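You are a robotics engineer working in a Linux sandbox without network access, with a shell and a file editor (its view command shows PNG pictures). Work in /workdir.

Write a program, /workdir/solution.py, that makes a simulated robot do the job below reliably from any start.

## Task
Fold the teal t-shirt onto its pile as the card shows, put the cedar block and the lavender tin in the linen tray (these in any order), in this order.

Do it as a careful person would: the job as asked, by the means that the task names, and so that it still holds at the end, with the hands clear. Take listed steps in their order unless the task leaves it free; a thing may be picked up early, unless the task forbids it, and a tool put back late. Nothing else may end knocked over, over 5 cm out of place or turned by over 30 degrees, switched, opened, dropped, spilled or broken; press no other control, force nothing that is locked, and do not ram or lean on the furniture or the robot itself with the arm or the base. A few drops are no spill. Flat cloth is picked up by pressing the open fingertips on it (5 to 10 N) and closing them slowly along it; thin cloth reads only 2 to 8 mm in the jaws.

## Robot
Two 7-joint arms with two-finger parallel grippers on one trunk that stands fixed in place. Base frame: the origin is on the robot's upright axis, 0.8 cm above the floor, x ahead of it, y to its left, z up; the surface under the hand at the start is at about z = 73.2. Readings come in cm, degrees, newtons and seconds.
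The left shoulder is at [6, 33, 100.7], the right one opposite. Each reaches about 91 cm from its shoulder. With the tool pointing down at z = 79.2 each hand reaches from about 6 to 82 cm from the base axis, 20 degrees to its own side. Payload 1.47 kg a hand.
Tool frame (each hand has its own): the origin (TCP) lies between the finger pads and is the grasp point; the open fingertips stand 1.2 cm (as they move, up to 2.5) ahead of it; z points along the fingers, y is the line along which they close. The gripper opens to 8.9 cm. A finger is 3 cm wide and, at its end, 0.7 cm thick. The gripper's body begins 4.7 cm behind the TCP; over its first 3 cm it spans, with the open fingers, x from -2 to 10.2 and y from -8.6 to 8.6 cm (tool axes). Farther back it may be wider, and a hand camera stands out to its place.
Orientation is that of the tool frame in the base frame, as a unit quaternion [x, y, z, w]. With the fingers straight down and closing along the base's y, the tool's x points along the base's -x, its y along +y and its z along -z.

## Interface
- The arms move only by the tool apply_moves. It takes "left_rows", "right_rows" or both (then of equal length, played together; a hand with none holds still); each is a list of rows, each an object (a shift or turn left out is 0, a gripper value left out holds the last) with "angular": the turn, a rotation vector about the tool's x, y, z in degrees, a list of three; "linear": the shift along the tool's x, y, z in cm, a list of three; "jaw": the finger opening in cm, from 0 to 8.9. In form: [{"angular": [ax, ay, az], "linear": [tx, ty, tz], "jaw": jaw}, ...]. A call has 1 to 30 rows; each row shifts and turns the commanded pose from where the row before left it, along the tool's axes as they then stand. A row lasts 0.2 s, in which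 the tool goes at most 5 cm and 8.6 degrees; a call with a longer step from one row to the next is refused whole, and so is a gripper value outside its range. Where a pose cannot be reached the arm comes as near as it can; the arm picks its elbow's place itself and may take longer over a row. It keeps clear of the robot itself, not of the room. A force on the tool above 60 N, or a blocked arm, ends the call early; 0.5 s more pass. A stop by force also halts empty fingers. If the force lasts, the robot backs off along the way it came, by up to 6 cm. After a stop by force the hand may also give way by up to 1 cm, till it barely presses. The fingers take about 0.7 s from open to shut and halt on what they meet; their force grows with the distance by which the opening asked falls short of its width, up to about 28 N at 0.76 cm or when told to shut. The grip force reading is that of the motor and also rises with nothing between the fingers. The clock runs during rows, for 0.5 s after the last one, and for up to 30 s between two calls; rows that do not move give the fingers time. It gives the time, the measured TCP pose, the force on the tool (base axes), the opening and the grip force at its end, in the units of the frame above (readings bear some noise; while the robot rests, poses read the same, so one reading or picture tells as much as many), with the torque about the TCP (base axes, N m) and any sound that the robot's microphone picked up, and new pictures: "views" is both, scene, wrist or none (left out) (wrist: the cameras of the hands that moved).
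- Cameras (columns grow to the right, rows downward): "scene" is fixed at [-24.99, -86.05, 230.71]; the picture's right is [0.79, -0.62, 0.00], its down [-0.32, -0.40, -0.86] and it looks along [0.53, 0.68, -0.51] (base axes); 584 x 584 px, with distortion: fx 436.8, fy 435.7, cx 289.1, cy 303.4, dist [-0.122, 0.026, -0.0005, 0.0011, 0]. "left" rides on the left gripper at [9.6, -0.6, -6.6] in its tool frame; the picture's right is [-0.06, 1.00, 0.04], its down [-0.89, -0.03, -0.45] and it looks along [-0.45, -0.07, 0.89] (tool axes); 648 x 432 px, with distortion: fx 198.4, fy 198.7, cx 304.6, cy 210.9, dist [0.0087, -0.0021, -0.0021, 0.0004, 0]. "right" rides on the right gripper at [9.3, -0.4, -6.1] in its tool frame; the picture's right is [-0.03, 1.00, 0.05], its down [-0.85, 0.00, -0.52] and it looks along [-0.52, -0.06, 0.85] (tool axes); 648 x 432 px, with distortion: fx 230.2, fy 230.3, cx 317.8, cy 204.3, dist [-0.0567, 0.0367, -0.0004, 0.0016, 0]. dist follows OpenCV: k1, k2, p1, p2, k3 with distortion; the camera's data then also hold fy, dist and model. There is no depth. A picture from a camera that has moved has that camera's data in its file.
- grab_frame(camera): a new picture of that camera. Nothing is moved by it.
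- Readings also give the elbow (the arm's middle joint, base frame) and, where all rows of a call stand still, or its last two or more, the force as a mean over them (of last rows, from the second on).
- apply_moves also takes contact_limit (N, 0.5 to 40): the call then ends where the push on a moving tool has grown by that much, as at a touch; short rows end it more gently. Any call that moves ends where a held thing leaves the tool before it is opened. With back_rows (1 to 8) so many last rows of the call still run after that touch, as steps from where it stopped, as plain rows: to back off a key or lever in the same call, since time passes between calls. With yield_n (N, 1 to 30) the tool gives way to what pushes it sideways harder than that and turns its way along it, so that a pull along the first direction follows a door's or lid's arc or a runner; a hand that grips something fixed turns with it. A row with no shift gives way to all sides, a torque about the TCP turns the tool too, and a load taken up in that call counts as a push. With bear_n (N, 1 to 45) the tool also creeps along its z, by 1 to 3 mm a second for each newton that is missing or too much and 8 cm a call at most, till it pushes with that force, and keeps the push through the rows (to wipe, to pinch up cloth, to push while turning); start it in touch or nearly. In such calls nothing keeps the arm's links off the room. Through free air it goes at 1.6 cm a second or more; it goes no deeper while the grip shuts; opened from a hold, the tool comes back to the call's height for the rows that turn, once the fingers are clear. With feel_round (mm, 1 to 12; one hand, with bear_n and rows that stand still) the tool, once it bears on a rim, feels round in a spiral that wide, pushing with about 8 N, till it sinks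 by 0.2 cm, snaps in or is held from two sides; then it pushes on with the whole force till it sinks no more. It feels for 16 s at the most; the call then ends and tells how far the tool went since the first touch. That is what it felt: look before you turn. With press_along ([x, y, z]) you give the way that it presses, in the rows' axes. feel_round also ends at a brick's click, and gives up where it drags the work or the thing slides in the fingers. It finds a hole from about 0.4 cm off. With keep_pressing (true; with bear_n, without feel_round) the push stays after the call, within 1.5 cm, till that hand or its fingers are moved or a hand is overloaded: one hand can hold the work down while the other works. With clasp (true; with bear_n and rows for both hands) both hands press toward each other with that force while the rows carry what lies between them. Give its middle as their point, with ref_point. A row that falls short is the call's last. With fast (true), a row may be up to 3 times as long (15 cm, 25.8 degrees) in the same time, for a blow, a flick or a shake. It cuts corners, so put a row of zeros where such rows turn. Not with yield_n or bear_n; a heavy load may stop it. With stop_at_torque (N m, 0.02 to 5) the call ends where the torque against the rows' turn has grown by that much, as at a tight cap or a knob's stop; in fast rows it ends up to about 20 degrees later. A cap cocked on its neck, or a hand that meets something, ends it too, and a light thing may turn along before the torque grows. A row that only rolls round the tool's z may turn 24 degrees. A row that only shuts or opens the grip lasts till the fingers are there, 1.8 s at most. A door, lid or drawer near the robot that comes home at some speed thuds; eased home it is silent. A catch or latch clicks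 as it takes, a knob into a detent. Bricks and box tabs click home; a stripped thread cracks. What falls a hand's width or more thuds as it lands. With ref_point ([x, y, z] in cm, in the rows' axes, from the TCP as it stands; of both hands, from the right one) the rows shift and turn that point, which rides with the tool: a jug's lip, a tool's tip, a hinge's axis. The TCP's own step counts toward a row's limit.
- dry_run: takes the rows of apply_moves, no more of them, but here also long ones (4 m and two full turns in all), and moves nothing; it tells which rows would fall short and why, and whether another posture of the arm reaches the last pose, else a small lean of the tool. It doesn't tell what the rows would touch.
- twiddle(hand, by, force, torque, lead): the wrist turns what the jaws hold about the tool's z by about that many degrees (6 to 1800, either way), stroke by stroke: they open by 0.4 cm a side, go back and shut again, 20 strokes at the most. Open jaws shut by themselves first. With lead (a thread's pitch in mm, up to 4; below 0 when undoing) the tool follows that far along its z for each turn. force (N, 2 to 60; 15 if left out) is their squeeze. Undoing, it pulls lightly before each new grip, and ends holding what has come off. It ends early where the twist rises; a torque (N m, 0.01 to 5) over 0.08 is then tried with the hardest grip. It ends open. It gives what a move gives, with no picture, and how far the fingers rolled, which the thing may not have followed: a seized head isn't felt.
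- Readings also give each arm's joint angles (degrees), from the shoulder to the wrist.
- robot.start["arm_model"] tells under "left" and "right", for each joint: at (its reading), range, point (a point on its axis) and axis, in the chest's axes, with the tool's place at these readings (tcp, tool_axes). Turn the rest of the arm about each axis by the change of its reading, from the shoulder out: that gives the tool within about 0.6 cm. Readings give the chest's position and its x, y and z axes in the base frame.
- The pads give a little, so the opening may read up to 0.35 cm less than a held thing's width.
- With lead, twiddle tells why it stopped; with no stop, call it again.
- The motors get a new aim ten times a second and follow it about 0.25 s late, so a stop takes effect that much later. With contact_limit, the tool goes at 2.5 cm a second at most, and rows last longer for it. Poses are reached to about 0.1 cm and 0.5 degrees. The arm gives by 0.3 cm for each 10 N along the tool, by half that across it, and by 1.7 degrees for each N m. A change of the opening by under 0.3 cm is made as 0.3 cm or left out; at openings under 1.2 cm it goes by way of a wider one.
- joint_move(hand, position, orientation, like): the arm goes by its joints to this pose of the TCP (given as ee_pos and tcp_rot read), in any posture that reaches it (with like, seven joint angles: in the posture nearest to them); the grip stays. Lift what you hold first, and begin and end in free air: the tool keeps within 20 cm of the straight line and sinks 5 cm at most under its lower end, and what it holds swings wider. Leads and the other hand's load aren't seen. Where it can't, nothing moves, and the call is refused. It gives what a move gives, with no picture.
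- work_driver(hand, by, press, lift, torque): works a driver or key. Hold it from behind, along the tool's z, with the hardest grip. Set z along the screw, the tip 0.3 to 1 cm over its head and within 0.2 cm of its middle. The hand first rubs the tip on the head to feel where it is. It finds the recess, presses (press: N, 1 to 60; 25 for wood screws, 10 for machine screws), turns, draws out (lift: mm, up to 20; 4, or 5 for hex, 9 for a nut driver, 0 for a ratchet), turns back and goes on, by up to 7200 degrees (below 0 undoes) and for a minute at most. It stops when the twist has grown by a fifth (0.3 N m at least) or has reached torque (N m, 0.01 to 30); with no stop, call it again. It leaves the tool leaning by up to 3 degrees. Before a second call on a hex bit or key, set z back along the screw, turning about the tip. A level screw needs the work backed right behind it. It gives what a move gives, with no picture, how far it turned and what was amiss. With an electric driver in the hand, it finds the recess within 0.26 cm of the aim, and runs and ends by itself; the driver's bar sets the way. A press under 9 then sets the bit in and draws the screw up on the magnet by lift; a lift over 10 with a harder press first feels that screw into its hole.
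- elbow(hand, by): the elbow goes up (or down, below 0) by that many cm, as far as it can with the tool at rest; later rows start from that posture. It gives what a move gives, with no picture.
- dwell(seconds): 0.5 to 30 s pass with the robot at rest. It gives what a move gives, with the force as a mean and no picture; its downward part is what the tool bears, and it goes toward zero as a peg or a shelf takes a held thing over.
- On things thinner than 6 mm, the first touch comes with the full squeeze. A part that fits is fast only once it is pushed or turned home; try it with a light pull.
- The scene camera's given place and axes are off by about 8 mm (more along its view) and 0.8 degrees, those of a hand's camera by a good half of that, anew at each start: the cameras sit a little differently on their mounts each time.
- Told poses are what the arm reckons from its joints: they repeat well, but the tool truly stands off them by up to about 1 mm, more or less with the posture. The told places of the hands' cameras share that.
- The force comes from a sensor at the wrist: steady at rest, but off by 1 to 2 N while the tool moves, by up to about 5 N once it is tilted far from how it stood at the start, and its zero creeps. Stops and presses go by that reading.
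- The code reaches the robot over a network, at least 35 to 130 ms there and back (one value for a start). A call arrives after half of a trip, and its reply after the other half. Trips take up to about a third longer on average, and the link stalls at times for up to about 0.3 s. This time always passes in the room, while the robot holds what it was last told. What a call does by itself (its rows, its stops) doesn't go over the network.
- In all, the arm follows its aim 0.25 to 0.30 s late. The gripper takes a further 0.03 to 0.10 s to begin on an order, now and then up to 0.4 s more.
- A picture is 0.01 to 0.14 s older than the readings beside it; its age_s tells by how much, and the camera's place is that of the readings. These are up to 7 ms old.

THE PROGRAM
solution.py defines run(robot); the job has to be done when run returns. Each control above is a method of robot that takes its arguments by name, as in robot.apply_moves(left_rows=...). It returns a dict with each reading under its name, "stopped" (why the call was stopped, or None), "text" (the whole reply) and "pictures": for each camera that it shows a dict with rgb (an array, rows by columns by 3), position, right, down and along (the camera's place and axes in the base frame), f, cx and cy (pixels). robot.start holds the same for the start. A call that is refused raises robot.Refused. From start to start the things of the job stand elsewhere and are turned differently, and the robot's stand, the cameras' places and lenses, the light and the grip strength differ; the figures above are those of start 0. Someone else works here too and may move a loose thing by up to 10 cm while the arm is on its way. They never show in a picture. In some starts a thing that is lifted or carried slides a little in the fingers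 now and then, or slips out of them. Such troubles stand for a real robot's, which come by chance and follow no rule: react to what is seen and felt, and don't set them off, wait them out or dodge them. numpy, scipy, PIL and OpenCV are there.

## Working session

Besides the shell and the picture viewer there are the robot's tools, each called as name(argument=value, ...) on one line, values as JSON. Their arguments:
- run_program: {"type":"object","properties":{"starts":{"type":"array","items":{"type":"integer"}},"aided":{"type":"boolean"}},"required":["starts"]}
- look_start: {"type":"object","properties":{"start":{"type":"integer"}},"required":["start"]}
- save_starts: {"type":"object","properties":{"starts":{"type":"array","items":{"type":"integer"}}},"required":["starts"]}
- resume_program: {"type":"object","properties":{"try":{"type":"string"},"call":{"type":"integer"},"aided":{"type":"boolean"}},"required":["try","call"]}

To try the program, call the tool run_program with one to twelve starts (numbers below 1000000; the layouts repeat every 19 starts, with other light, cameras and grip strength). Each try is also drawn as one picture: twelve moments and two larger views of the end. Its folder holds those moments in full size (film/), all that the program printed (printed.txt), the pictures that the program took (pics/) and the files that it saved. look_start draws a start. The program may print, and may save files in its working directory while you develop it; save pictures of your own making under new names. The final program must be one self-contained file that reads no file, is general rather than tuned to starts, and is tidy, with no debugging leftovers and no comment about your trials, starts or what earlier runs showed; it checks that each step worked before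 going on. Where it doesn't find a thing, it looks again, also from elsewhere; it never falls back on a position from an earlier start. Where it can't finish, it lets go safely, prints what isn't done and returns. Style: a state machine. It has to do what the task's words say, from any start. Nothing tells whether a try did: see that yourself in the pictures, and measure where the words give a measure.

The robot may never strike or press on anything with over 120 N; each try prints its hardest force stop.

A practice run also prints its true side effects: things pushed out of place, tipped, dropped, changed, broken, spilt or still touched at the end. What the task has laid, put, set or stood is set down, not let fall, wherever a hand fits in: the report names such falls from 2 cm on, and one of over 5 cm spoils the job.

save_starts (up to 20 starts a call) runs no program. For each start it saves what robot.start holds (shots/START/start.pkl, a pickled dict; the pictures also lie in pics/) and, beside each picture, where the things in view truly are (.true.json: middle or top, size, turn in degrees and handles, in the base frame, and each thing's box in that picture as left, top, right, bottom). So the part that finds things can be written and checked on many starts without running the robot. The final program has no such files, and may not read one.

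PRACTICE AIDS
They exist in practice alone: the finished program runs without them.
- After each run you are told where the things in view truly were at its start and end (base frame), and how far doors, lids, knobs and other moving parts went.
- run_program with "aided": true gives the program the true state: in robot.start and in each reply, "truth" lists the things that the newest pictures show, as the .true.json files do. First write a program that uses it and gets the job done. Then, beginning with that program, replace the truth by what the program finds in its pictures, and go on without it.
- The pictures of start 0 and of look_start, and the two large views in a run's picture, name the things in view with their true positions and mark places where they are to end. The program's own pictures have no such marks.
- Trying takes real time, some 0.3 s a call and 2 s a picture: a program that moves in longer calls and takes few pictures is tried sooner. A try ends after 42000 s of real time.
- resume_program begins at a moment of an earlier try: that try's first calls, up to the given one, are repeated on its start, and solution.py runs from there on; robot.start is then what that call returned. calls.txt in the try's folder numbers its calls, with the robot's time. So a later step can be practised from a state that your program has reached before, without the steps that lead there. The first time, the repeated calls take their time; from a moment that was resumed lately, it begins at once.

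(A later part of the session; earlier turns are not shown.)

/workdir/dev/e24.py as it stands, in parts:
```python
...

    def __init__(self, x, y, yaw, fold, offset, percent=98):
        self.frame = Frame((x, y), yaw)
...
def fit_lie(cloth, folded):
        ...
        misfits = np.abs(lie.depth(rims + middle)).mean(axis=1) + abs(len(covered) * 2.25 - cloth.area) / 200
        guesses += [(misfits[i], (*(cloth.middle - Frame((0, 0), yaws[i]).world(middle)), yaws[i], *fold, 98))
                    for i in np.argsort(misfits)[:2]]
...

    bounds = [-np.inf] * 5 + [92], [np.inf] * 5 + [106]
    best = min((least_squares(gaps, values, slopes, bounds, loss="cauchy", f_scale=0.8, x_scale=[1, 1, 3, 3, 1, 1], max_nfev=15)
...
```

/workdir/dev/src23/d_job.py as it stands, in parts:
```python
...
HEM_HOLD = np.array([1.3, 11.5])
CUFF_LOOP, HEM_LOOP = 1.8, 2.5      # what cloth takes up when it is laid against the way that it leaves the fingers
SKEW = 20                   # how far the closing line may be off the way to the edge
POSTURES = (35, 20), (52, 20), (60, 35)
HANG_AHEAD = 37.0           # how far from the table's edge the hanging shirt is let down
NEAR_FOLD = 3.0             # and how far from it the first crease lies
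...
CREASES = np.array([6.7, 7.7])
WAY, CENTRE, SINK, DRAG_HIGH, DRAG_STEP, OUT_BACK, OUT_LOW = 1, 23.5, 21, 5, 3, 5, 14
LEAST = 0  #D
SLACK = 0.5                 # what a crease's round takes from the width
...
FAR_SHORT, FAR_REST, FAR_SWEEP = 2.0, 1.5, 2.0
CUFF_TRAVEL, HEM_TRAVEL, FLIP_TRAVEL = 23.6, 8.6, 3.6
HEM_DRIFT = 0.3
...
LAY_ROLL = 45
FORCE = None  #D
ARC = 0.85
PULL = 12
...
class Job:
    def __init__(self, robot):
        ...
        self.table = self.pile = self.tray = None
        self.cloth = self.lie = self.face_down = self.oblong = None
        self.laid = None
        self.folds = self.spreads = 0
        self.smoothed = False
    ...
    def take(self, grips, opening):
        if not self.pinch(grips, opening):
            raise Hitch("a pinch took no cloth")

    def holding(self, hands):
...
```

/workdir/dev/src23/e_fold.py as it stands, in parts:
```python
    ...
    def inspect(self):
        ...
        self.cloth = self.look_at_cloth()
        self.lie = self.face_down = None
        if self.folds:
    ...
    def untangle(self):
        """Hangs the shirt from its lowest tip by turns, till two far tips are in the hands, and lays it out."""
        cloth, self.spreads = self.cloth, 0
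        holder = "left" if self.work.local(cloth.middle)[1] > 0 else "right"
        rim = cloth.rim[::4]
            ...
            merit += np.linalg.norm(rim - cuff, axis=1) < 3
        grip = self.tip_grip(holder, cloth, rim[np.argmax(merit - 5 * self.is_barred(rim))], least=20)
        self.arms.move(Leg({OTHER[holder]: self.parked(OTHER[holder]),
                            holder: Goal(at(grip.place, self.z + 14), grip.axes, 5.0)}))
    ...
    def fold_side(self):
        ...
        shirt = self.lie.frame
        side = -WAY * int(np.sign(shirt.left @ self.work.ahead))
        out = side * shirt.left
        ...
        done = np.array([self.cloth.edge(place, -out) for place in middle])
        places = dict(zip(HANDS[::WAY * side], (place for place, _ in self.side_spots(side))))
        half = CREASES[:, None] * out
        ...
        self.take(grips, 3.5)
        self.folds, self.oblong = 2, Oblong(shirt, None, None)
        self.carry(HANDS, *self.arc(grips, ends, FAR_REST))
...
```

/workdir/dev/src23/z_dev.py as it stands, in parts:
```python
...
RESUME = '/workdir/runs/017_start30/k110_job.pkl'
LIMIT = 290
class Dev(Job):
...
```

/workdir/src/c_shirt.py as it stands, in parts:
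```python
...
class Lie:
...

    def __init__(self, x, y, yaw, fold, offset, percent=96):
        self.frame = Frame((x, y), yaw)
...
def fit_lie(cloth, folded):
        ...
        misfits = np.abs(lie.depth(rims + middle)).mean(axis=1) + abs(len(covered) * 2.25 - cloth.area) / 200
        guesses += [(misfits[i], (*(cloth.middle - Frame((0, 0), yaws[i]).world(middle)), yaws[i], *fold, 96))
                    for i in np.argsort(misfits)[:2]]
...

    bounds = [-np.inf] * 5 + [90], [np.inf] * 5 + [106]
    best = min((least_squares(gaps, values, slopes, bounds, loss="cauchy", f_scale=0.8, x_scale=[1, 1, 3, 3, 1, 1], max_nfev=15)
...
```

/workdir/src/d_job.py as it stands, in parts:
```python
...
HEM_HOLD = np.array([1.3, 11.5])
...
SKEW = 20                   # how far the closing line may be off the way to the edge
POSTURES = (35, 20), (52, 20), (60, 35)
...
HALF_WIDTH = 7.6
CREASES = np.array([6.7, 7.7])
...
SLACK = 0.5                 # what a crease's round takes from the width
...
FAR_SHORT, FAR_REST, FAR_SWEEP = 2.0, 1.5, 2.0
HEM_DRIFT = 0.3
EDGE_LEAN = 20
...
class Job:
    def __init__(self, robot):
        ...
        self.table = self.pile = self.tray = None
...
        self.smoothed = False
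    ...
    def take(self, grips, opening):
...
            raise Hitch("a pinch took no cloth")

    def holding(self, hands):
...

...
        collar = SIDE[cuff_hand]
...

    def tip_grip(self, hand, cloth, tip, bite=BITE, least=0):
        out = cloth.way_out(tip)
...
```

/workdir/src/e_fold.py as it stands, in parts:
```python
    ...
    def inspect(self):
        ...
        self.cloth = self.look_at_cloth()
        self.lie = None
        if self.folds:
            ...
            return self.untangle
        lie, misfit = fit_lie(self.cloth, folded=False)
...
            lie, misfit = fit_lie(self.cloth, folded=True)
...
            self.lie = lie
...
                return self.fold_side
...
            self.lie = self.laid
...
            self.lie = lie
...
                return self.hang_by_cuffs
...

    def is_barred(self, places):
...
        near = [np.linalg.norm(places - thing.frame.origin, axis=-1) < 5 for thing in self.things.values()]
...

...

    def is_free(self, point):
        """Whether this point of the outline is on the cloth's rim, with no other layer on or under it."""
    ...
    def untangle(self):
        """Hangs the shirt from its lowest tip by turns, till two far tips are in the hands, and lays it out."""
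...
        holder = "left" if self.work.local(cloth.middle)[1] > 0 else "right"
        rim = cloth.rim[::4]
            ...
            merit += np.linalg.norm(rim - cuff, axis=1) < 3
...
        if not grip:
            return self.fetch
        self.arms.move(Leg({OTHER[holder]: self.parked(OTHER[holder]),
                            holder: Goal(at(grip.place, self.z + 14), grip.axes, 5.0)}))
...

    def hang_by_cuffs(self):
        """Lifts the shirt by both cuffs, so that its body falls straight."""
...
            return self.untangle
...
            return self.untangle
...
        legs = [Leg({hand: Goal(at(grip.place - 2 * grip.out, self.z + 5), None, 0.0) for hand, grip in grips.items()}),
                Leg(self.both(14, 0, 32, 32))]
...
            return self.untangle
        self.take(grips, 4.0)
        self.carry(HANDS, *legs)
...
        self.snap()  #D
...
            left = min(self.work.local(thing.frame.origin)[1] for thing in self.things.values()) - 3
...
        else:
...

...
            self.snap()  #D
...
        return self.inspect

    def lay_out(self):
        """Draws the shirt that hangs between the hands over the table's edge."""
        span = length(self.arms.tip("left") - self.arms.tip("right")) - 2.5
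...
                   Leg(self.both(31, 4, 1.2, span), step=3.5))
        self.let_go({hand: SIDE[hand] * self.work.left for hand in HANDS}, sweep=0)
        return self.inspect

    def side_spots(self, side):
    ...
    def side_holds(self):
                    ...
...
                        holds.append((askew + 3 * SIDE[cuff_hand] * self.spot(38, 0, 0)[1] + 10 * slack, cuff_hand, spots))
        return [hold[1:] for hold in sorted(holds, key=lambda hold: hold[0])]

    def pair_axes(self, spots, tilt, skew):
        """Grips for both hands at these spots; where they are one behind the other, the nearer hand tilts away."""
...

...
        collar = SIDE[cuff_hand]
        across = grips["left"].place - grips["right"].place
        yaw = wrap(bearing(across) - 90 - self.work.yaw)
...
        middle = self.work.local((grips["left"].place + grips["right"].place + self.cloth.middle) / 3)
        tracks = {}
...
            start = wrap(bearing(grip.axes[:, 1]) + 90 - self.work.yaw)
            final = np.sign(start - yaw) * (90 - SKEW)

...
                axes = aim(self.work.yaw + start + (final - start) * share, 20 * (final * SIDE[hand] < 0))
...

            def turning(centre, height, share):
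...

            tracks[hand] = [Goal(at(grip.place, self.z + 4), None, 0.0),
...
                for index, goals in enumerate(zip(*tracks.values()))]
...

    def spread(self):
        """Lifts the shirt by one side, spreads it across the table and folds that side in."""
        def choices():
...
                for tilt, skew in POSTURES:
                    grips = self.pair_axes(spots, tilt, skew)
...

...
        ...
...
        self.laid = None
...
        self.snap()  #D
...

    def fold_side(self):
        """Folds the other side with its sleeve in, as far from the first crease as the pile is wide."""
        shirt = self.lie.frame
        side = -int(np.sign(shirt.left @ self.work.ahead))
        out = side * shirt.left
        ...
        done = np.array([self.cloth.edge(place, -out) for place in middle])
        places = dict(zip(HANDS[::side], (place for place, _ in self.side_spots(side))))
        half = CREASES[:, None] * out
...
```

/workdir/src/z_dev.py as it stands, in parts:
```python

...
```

View /workdir/view/a.png

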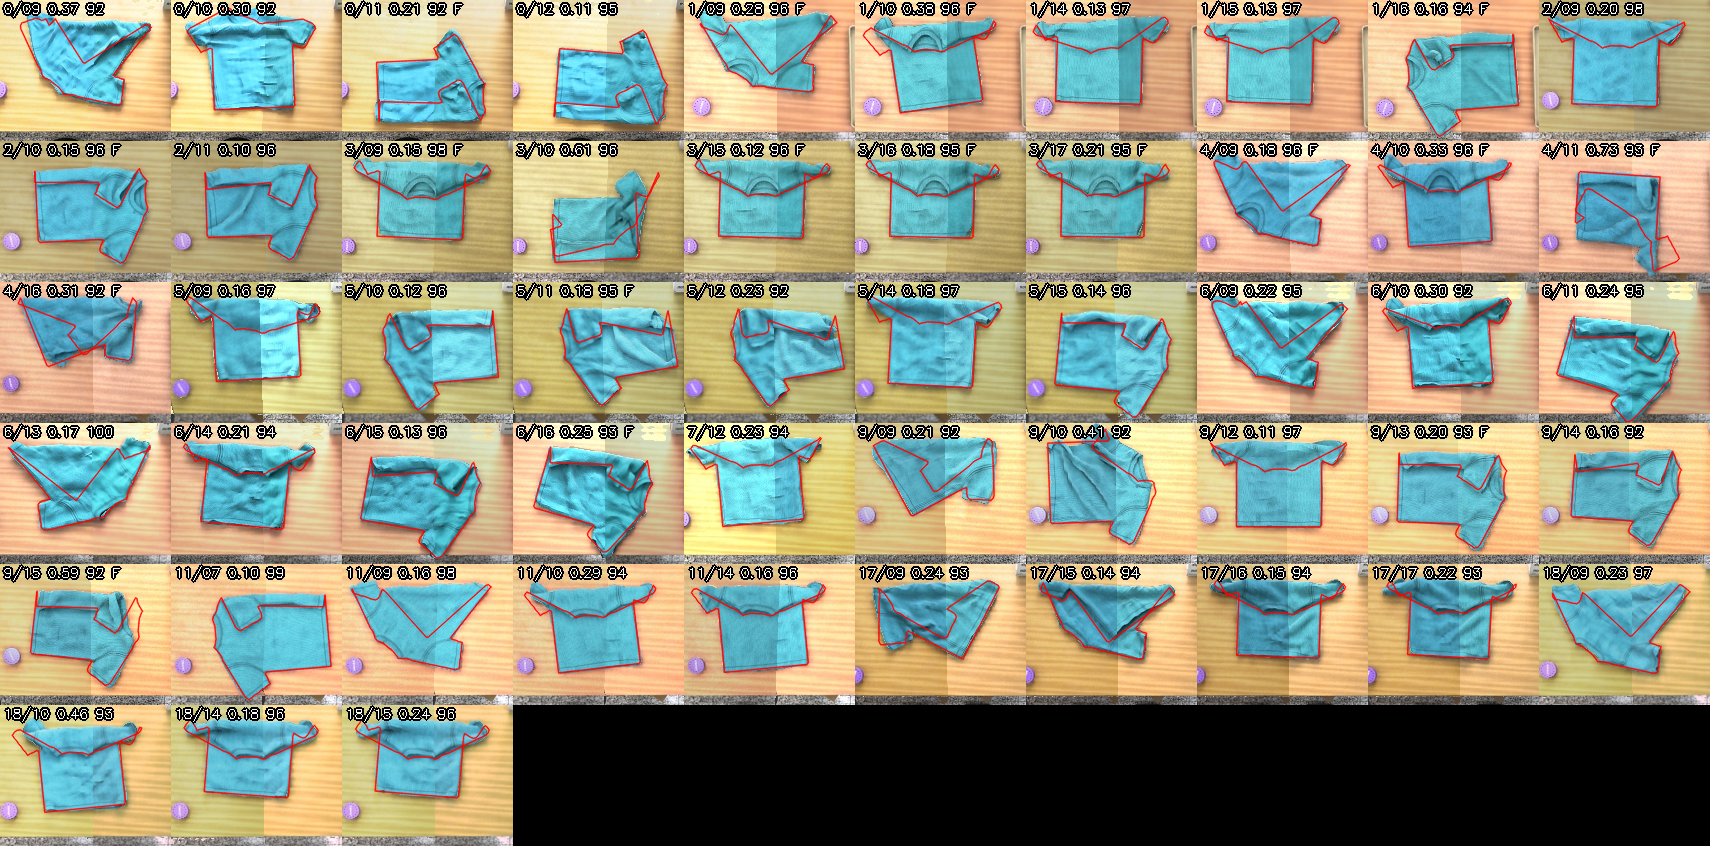

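```bash
cd /workdir/dev; cat > e24b.py <<'E'
from ed import *
sub(C,'percent=98','percent=96'); sub(C,'*fold, 98))','*fold, 96))'); sub(C,'+ [92], [np.inf] * 5 + [106]','+ [90], [np.inf] * 5 + [106]')
between(D,'CUFF_LOOP, HEM_LOOP','SKEW = 20','')
between(D,'HANG_AHEAD = ','HALF_WIDTH = 7.6','''CENTRE = 24.0               # how far from the table's edge the spread shirt's middle line is to lie
''')
between(D,'WAY, CENTRE','LEAST = 0','')
between(D,'CUFF_TRAVEL,','HEM_DRIFT','')
sub(D,'''    def tip_grip(self''','''    def over_edge(self, cuff_hand):
        """For the cuff's and the hem's hand, the places (ahead, left, height) that draw the hanging shirt up over
        the table's edge and fold the held side in; and how far ahead its middle line then lies."""
        collar = SIDE[cuff_hand]
        far = Goal(self.spot(CENTRE + 14, 9.5 * collar, 13), aim(self.work.yaw - 70 * collar, 20))
        reach = self.work.local(within_reach(cuff_hand, far, FULL_STRETCH - 1.5).tip)[0]
        height = min(12.7 + 2 * (CENTRE + 14 - reach), 17)
        centre = reach - 14 + (height - 12.7) / 2
        cuff = [(-8, 40.5), (-8, 39.5), (-6, 17), (12, 9), (reach, height), (centre + 6, 9), (centre - 1, 6), (centre - 3.3, 1)]
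        hem = [(-8, 35), (-8, 34), (-6, 10), (7, 5), (centre + 10.3, 4.5), (centre + 6.5, 4), (centre + 3.5, 2.7), (centre + 2.2, 1)]
        return ([(ahead, 9.5 * collar, height) for ahead, height in cuff],
                [(ahead, -14.2 * collar, height) for ahead, height in hem], centre)

    def tip_grip(self''')
between(E,'''        lie, misfit = fit_lie(self.cloth, folded=False)''','''    def is_free''','''        lie, misfit = fit_lie(self.cloth, folded=False)
        if misfit > 0.5:
            lie, misfit = fit_lie(self.cloth, folded=True)
        crease = -lie.beyond(np.array([(0, 0), NECK])) * lie.scale
        askew = abs(wrap(lie.frame.yaw - self.work.yaw + 90 * np.sign(lie.normal[1])))
        print('misfit', round(misfit, 2), 'yaw', round(wrap(lie.frame.yaw - self.work.yaw)), 'crease', crease, 'down', shows_front(self.cloth, lie) == (lie.beyond(NECK) > 0))  #D
        if misfit < 0.35 and askew < 22 and 2 < crease.min() and crease.max() < 14:
            self.lie = lie
            if misfit < 0.27 and np.all(np.abs(crease - CREASES) < [2.5, 1.8]) and not shows_front(self.cloth, lie):
                if LOOP: return self.untangle  #D
                return self.fold_side
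        elif self.spreads:
            self.lie = self.laid
        elif misfit < 0.5:
            self.lie = lie
            if lie.beyond(HEM_CORNER[0] * [(1, 1), (1, -1)]).max() > -15:
                if all(self.is_free(c) for c in CUFF[0] * [(1, 1), (1, -1)]) and length(np.diff(lie.place(CUFF[0] * [(1, 1), (1, -1)]), axis=0)) > 30:  #D
                    self.variant = (self.variant + 1) % 3; print('NOTE V', self.variant)  #D
                    if self.variant == 2: return self.spread  #D
                return self.hang_by_cuffs
        return self.spread if self.lie and self.spreads < 4 else self.untangle

    def is_barred(self, places):
        """Whether the tray or a small thing is too near these places for a finger."""
        near = [np.linalg.norm(places - thing.frame.origin, axis=-1) < 5 for thing in self.things.values()]
        return self.in_tray(places, 2.5) | np.any(near, axis=0)

    def can_pinch(self, place, out):
        """Whether there is table under this place, and room for the finger that starts toward the cloth's edge."""
        return self.work.local(place)[0] > 1.5 and not self.is_barred(np.array([place, place + 4 * out])).any()

''')
sub(E,'''        grip = self.tip_grip(holder, cloth, rim[np.argmax(merit - 5 * self.is_barred(rim))], least=20)
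''','''        grips = (self.tip_grip(holder, cloth, tip, least=20) for tip in rim[np.argsort(-merit)])
        grip = next((grip for grip in grips if self.can_pinch(grip.place, grip.out)), None)
        if not grip:
            return self.fetch
''')
between(E,'    def hang_by_cuffs','    def pair_axes','''    def hang_by_cuffs(self):
        """Lifts the shirt by both cuffs, so that its body falls straight."""
        if not all(self.is_free(CUFF[0] * [1, side]) for side in (1, -1)):
            return self.untangle
        spots = sorted((self.side_spots(side)[0] for side in (1, -1)), key=lambda spot: -spot[0][1])
        if length(spots[0][0] - spots[1][0]) < 28 or not all(self.can_pinch(*spot) for spot in spots):
            return self.untangle
        grips = self.pair_axes(dict(zip(HANDS, spots)), 0, 0)
        legs = [Leg({hand: Goal(at(grip.place - 2 * grip.out, self.z + 5), None, 0.0) for hand, grip in grips.items()}),
                Leg(self.both(14, 0, 32, 32))]
        if not self.arms.can_move(*self.approach(grips), *legs):
            return self.untangle
        self.take(grips, 4.0)
        self.carry(HANDS, *legs)
        span = self.tauten() - 2.5
        self.snap()  #D
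        if self.variant == 0:
            right = self.work.local(self.tray.frame.world([-25, self.tray.width / 2]))[1]
            left = min(self.work.local(thing.frame.origin)[1] for thing in self.things.values()) - 3
            self.carry(HANDS, Leg(self.both(34, 1, 32, span)), Leg({}), Leg(self.both(31, 1, 25, span), rows=2),
                       Leg(self.both(6, np.clip((left + right) / 2, -4, 4), 1.2, span), step=3.5))
        else:
            def turned(ahead, left, height):
                return {hand: within_reach(hand, Goal(goal.tip, aim(self.work.yaw + 115 * SIDE[hand], 0)), EASY_STRETCH)
                        for hand, goal in self.both(ahead, left, height, span).items()}

            self.carry(HANDS, Leg(turned(-5, 1, 32)), Leg({}))
            self.snap()  #D
            self.carry(HANDS, Leg(turned(-5, 1, 14), rows=2), Leg(turned(31, 4, 1.2), step=3.5))
        self.let_go(dict.fromkeys(HANDS, np.zeros(2)))
        return self.inspect

    def lay_out(self):
        """Draws the shirt that hangs between the hands over the table's edge."""
        span = length(self.arms.tip("left") - self.arms.tip("right")) - 2.5
        self.carry(HANDS, Leg(self.both(-5, 1, 32, span)), Leg({}), Leg(self.both(-5, 1, 14, span), rows=2),
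                   Leg(self.both(31, 4, 1.2, span), step=3.5))
        self.let_go({hand: SIDE[hand] * self.work.left for hand in HANDS}, sweep=0)
        return self.inspect

    def side_spots(self, side):
        """Where to pinch the cuff and the hem's corner on this side of the shirt, each with the way to the edge."""
        spots, points = [], self.cloth.points
        for (corner, normal), held, flesh in ((CUFF, CUFF_HOLD, 1.5), (HEM_CORNER, HEM_HOLD, 1.2)):
            rim, *near = self.lie.place(np.array([corner, corner + 0.1 * normal, corner + [0, 0.1],
                                                  corner + 0.1 * (held - corner)]) * [1, side])
            pointing, out, inward = (np.array(near) - rim) * 10 / self.lie.scale
            cost = (np.linalg.norm(points - self.cloth.corner(rim, pointing) - inward, axis=1)
                    + 4 * np.maximum(flesh + 0.5 * self.misses - self.cloth.depth(points), 0)
                    + 4 * np.maximum(2.5 - self.work.local(points)[:, 0], 0))
            spots.append((points[np.argmin(cost)], out))
        return spots

    def side_holds(self):
        """The ways to hold a free side of the shirt, best first: the hand on the cuff and each hand's spot."""
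        holds = []
        for side in 1, -1:
            if all(self.is_free(mark[0] * [1, side]) for mark in (CUFF, HEM_CORNER)):
                for cuff_hand in HANDS:
                    spots = dict(zip((cuff_hand, OTHER[cuff_hand]), self.side_spots(side)))
                    across = spots["left"][0] - spots["right"][0]
                    askew = abs(wrap(bearing(across) - 90 - self.work.yaw))
                    slack = abs(SIDE_LENGTH - length(across))
                    if askew < 98: print('  hold', side, cuff_hand, 'len', round(length(across), 1), [self.can_pinch(*spot) for spot in spots.values()])  #D
                    if askew < 98 and slack < 8 and all(self.can_pinch(*spot) for spot in spots.values()):
                        holds.append((askew - 4 * SIDE[cuff_hand] * self.spot(38, 0, 0)[1] * -1 + 10 * slack, cuff_hand, spots))
        return [hold[1:] for hold in sorted(holds, key=lambda hold: hold[0])]

''')
sub(E,"askew - 4 * SIDE[cuff_hand] * self.spot(38, 0, 0)[1] * -1 +","askew + 3 * SIDE[cuff_hand] * self.spot(38, 0, 0)[1] +")
sub(D,"SKEW = 20 ","SIDE_LENGTH = 24.3          # from the hold on the cuff to that on the hem\nSKEW = 20 ")
between(E,'    def laying','    def fold_side','''    def laying(self, grips, cuff_hand, paths):
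        """The legs that hang the shirt from one side, turn that side across the table and follow these paths."""
        collar = SIDE[cuff_hand]
        across = grips["left"].place - grips["right"].place
        yaw = wrap(bearing(across) - 90 - self.work.yaw)
        short = max(SIDE_LENGTH - length(across) - 1, 0)
        middle = self.work.local((grips["left"].place + grips["right"].place + self.cloth.middle) / 3)
        tracks = {}
        for hand, path in zip((cuff_hand, OTHER[cuff_hand]), paths):
            grip, top = grips[hand], path[0][2]
            start = wrap(bearing(grip.axes[:, 1]) + 90 - self.work.yaw)
            final = np.sign(start - yaw) * (90 - SKEW)

            def goal(ahead, left, height, share=1.0):
                axes = aim(self.work.yaw + start + (final - start) * share, 20 * (final * SIDE[hand] < 0))
                return within_reach(hand, Goal(self.spot(ahead, left, height), blend(grip.axes, axes, share), 0.0),
                                    FULL_STRETCH - 1.5)

            def turning(centre, height, share):
                return goal(*centre + SIDE[hand] * (11.7 - short / 2) * heading(90 + yaw * (1 - share)), height, share)

            tracks[hand] = [Goal(at(grip.place, self.z + 4), None, 0.0),
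                            turning(middle, top - 18, 0.2), turning(np.array([8, -4 * collar]), top - 2, 0.7),
                            *[goal(ahead, left - SIDE[hand] * short / 2, height) for ahead, left, height in path]]
        legs = [Leg(dict(zip(tracks, goals)), rows=2, step=4 if index < 6 else 3)
                for index, goals in enumerate(zip(*tracks.values()))]
        return legs[:5], legs[5:8] + [Leg({})] + legs[8:]

    def spread(self):
        """Lifts the shirt by one side, spreads it across the table and folds that side in."""
        def choices():
            for cuff_hand, spots in self.side_holds():
                *paths, centre = self.over_edge(cuff_hand)
                for tilt, skew in POSTURES:
                    grips = self.pair_axes(spots, tilt, skew)
                    lifting, drawing = self.laying(grips, cuff_hand, paths)
                    if self.arms.can_move(*self.approach(grips), *lifting, *drawing):
                        print('spread', cuff_hand, 'centre', round(centre, 1), 'askew', round(wrap(bearing(grips['left'].place - grips['right'].place) - 90 - self.work.yaw)), tilt, skew)  #D
                        yield grips, lifting, drawing, centre, SIDE[cuff_hand]

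        choice = next(choices(), None)
        if not choice:
            return self.untangle
        grips, lifting, drawing, centre, collar = choice
        self.take(grips, 3.8)
        self.carry(HANDS, *lifting)
        self.snap()  #D
        self.carry(HANDS, *drawing)
        self.let_go(dict.fromkeys(HANDS, -self.work.ahead))
        self.spreads += 1
        self.laid = Lie(*self.work.world([centre, -17 * collar]), self.work.yaw + 90 * collar, -90 * collar, HALF_WIDTH)
        return self.inspect

''')
sub(E,'side = -WAY * int(','side = -int('); sub(E,'HANDS[::WAY * side]','HANDS[::side]')
sub(E,'''        elif self.spreads:
''','''        elif self.laid:
''')
sub(E,'''        cloth, self.spreads = self.cloth, 0
''','''        cloth, self.spreads, self.laid = self.cloth, 0, None
''')
sub(E,'''        self.take(grips, 3.8)
''','''        self.take(grips, 3.8)
        self.laid = None
''')
sub(E,'''        self.folds, self.oblong = 2, Oblong(shirt, None, None)''','''        self.folds, self.laid, self.oblong = 2, None, Oblong(shirt, None, None)''')
sub(E,'self.lie = self.face_down = None','self.lie = None')
sub(D,'self.cloth = self.lie = self.face_down = self.oblong = None\n        self.laid = None','self.cloth = self.lie = self.laid = self.oblong = None\n        self.variant = START  #D')
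sub(D,'self.folds = self.spreads = 0','self.folds = self.spreads = self.misses = 0')
sub(D,'''        if not self.pinch(grips, opening):
            raise Hitch("a pinch took no cloth")
''','''        self.misses = 0 if self.pinch(grips, opening + 0.5 * self.misses) else self.misses % 3 + 1
        if self.misses:
            raise Hitch("a pinch took no cloth")
''')
sub(D,'LEAST = 0  #D','LOOP = 0  #D'); sub(D,'FORCE = None  #D\n','')
between(Z,"R_, L_","RESUME","VAR = dict(LOOP=1)\n")
sub(Z,'LIMIT = 290','LIMIT = 340')
E
python3 e24b.py; sh build.sh; cat > s1.py <<'E'
from sim import *
import lib
def lie_at(j,a,l,yaw,fold=(0,99)): return Lie(*j.work.world([a,l]),j.work.yaw+yaw,*fold)
for name in sys.argv[1:]:
  if '=' in name: exec(name,vars(lib)); continue
  for i,c in enumerate(CASES):
    j=make(Job,*c); sg=-1 if name[-1]=='-' else 1; st=name.strip('+-'); j.variant=lib.__dict__.get('VV',0); j.things={'t':Thing(Frame(j.work.world([10,27]),0),np.array([5,5.]))}
    j.lie=lie_at(j,24,-17*sg,90*sg,(-90*sg,7.5)); fr=j.lie.frame
    if st=='flat': j.lie=lie_at(j,2.5,0,0); st='spread'
    if st=='away': j.lie=lie_at(j,8,3,0,(0,7.5)); st='spread'
    if st=='toward': j.lie=lie_at(j,29,0,180,(0,7.5)); st='spread'
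    if st=='diag': j.lie=lie_at(j,39.5,3-9.6*sg,144*sg,(-143*sg,3.2)); st='spread'
    if st=='cuffs': j.lie=lie_at(j,39.5,3-9.6*sg,144*sg,(-143*sg,3.2)); st='hang_by_cuffs'
    j.shape=lambda p:j.lie.depth(p)>0
    if st in('fold_hem','stack'): k=sg if st=='fold_hem' else lib.__dict__.get('K',1); fr=Frame(j.work.world([3.8,np.clip(j.work.local([50,-lib.HEM_ASIDE*k])[1],-9,9)]),c[2]/2+22*k)
    if st in('fold_hem','turn_strip'): j.shape=box(fr,(0,35),7.5)
    if st=='stack': j.shape=box(fr,(5.5,23.3),7.5); 
    print(name,c,end=' ')
    try:
        j.cloth=j.look_at_cloth(); j.oblong=j.cloth.oblong(fr.yaw)
        if st=='pick':
            j.robot.g=3; j.wanted='cedar block'; j.things[j.wanted]=Thing(Frame(j.work.world([8,38]),i*30+5*sg),np.array([6,3.])); FINDERS[j.wanted]=lambda *a:j.things[j.wanted]
            x=j.pick
            while x!=j.take_stock: x=x()
        else:
            x=getattr(j,st)(); print(x.__name__[:3])
            if x==j.lay_out: x()
        j.look_at_cloth()
    except Hitch as e: print('HITCH',e,end=' ')
    print(f'clear {j.robot.clear:.0f} body {j.robot.body:.0f} wind {j.robot.wind.astype(int)} t {j.robot.t:.0f}')
E
sh s.sh spread+ away+ toward+ diag+ cuffs+ VV=1 cuffs+ fold_side+
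```

```text
spread+ (45, -10, -6) spread left centre 24.0 askew 18 35 20 ins clear 3 body 27 wind [44 41 51 96]
spread+ (50, -10, 6) spread left centre 24.0 askew 18 35 20 ins clear 3 body 28 wind [ 31 46 40 101]
spread+ (45, 0, 7) spread left centre 24.0 askew 18 35 20 ins clear 3 body 27 wind [29 21 33 86]
spread+ (50, 0, -7) spread left centre 24.0 askew 18 35 20 ins clear 3 body 30 wind [21 24 34 95]
spread+ (45, 12, -5) spread left centre 24.0 askew 18 35 20 ins clear 3 body 23 wind [ 45 49 50 101]
spread+ (50, 12, 5) spread left centre 24.0 askew 18 35 20 ins clear 3 body 31 wind [27 46 40 89]
away+ (45, -10, -6) spread left centre 24.0 askew -72 35 20 ins clear 7 body 29 wind [ 27 47 91 110]
away+ (50, -10, 6) spread left centre 24.0 askew -72 35 20 ins clear 8 body 26 wind [ 45 43 53 123]
away+ (45, 0, 7) spread right centre 24.0 askew 73 35 20 ins clear 7 body 26 wind [31 49 87 98]
away+ (50, 0, -7) spread left centre 24.0 askew -72 35 20 ins clear 4 body 28 wind [29 51 70 95]
away+ (45, 12, -5) spread right centre 24.0 askew 73 35 20 ins clear 8 body 28 wind [ 32 53 118 127]
away+ (50, 12, 5) spread right centre 24.0 askew 73 35 20 ins clear 4 body 29 wind [ 27 43 89 112]
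toward+ (45, -10, -6) spread left centre 24.0 askew 73 35 20 ins clear 7 body 27 wind [ 20 43 129 119]
toward+ (50, -10, 6) spread left centre 24.0 askew 73 35 20 ins clear 5 body 28 wind [ 26 34 114 116]
toward+ (45, 0, 7) spread right centre 24.0 askew -72 35 20 ins clear 6 body 26 wind [ 30 50 136 137]
toward+ (50, 0, -7) spread left centre 24.0 askew 73 35 20 ins clear 3 body 31 wind [ 23 44 69 112]
toward+ (45, 12, -5) spread right centre 24.0 askew -72 35 20 ins clear 7 body 25 wind [ 26 30 116 120]
toward+ (50, 12, 5) spread right centre 24.0 askew -72 35 20 ins clear 6 body 26 wind [49 61 68 86]
diag+ (45, -10, -6) spread left centre 24.0 askew 67 35 20 ins clear 6 body 30 wind [ 71 128 49 97]
diag+ (50, -10, 6) spread left centre 24.0 askew 67 35 20 ins clear 4 body 30 wind [ 66 119 56 83]
diag+ (45, 0, 7) spread left centre 24.0 askew 67 35 20 ins clear 5 body 31 wind [118 152 52 93]
diag+ (50, 0, -7) spread left centre 24.0 askew 67 35 20 ins clear 6 body 28 wind [ 33 60 37 107]
diag+ (45, 12, -5) spread left centre 24.0 askew 67 35 20 ins clear 6 body 27 wind [ 41 30 124 126]
diag+ (50, 12, 5) spread left centre 24.0 askew 67 35 20 ins clear 5 body 28 wind [ 33 42 39 109]
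cuffs+ (45, -10, -6) span 44.0 ins clear 16 body 24 wind [44 74 39 69]
cuffs+ (50, -10, 6) span 44.0 ins clear 17 body 21 wind [56 82 36 74]
cuffs+ (45, 0, 7) span 44.0 ins clear 18 body 20 wind [36 57 30 65]
cuffs+ (50, 0, -7) span 44.0 ins clear 13 body 25 wind [41 61 28 78]
cuffs+ (45, 12, -5) span 44.0 ins clear 14 body 12 wind [54 81 40 94]
cuffs+ (50, 12, 5) span 44.0 ins clear 16 body 30 wind [26 40 36 75]
cuffs+ (45, -10, -6) span 44.0 ins clear 16 body 27 wind [ 68 110 51 155]
cuffs+ (50, -10, 6) span 44.0 ins clear 17 body 23 wind [146 139 46 134]
cuffs+ (45, 0, 7) span 44.0 ins clear 18 body 20 wind [155 137 40 140]
cuffs+ (50, 0, -7) span 44.0 ins clear 13 body 27 wind [ 48 68 43 158]
cuffs+ (45, 12, -5) span 44.0 ins clear 14 body 13 wind [131 121 63 126]
cuffs+ (50, 12, 5) span 44.0 ins clear 16 body 30 wind [ 26 46 41 155]
fold_side+ (45, -10, -6) ins clear 4 body 32 wind [27 28 29 67]
fold_side+ (50, -10, 6) ins clear 4 body 33 wind [25 34 36 73]
fold_side+ (45, 0, 7) ins clear 3 body 31 wind [23 18 28 62]
fold_side+ (50, 0, -7) ins clear 4 body 33 wind [20 18 29 68]
fold_side+ (45, 12, -5) ins clear 3 body 30 wind [36 30 34 71]
fold_side+ (50, 12, 5) ins clear 3 body 33 wind [23 31 34 62]
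```

```bash
cd /workdir/dev; python3 - <<'E'
from ed import *
sub(E,"np.clip((left + right) / 2, -4, 4)","min(max((left + right) / 2, right + 25.5), left - 20.5)")
sub('/workdir/dev/st.py',"""f">S{w[1][0]}{'f'*(w[3]=='True')}{w[5]}\"""","""f">S{w[1][0]}{w[5]}\"""")
sub('/workdir/dev/st.py',"""re.search(r'\\[.*\\]',l)[0].replace('[116.7 85.7]','flat')""","""re.search(r'\\[.*\\]',l)[0]""")
E
sh build.sh
```

```text
(no output)
```

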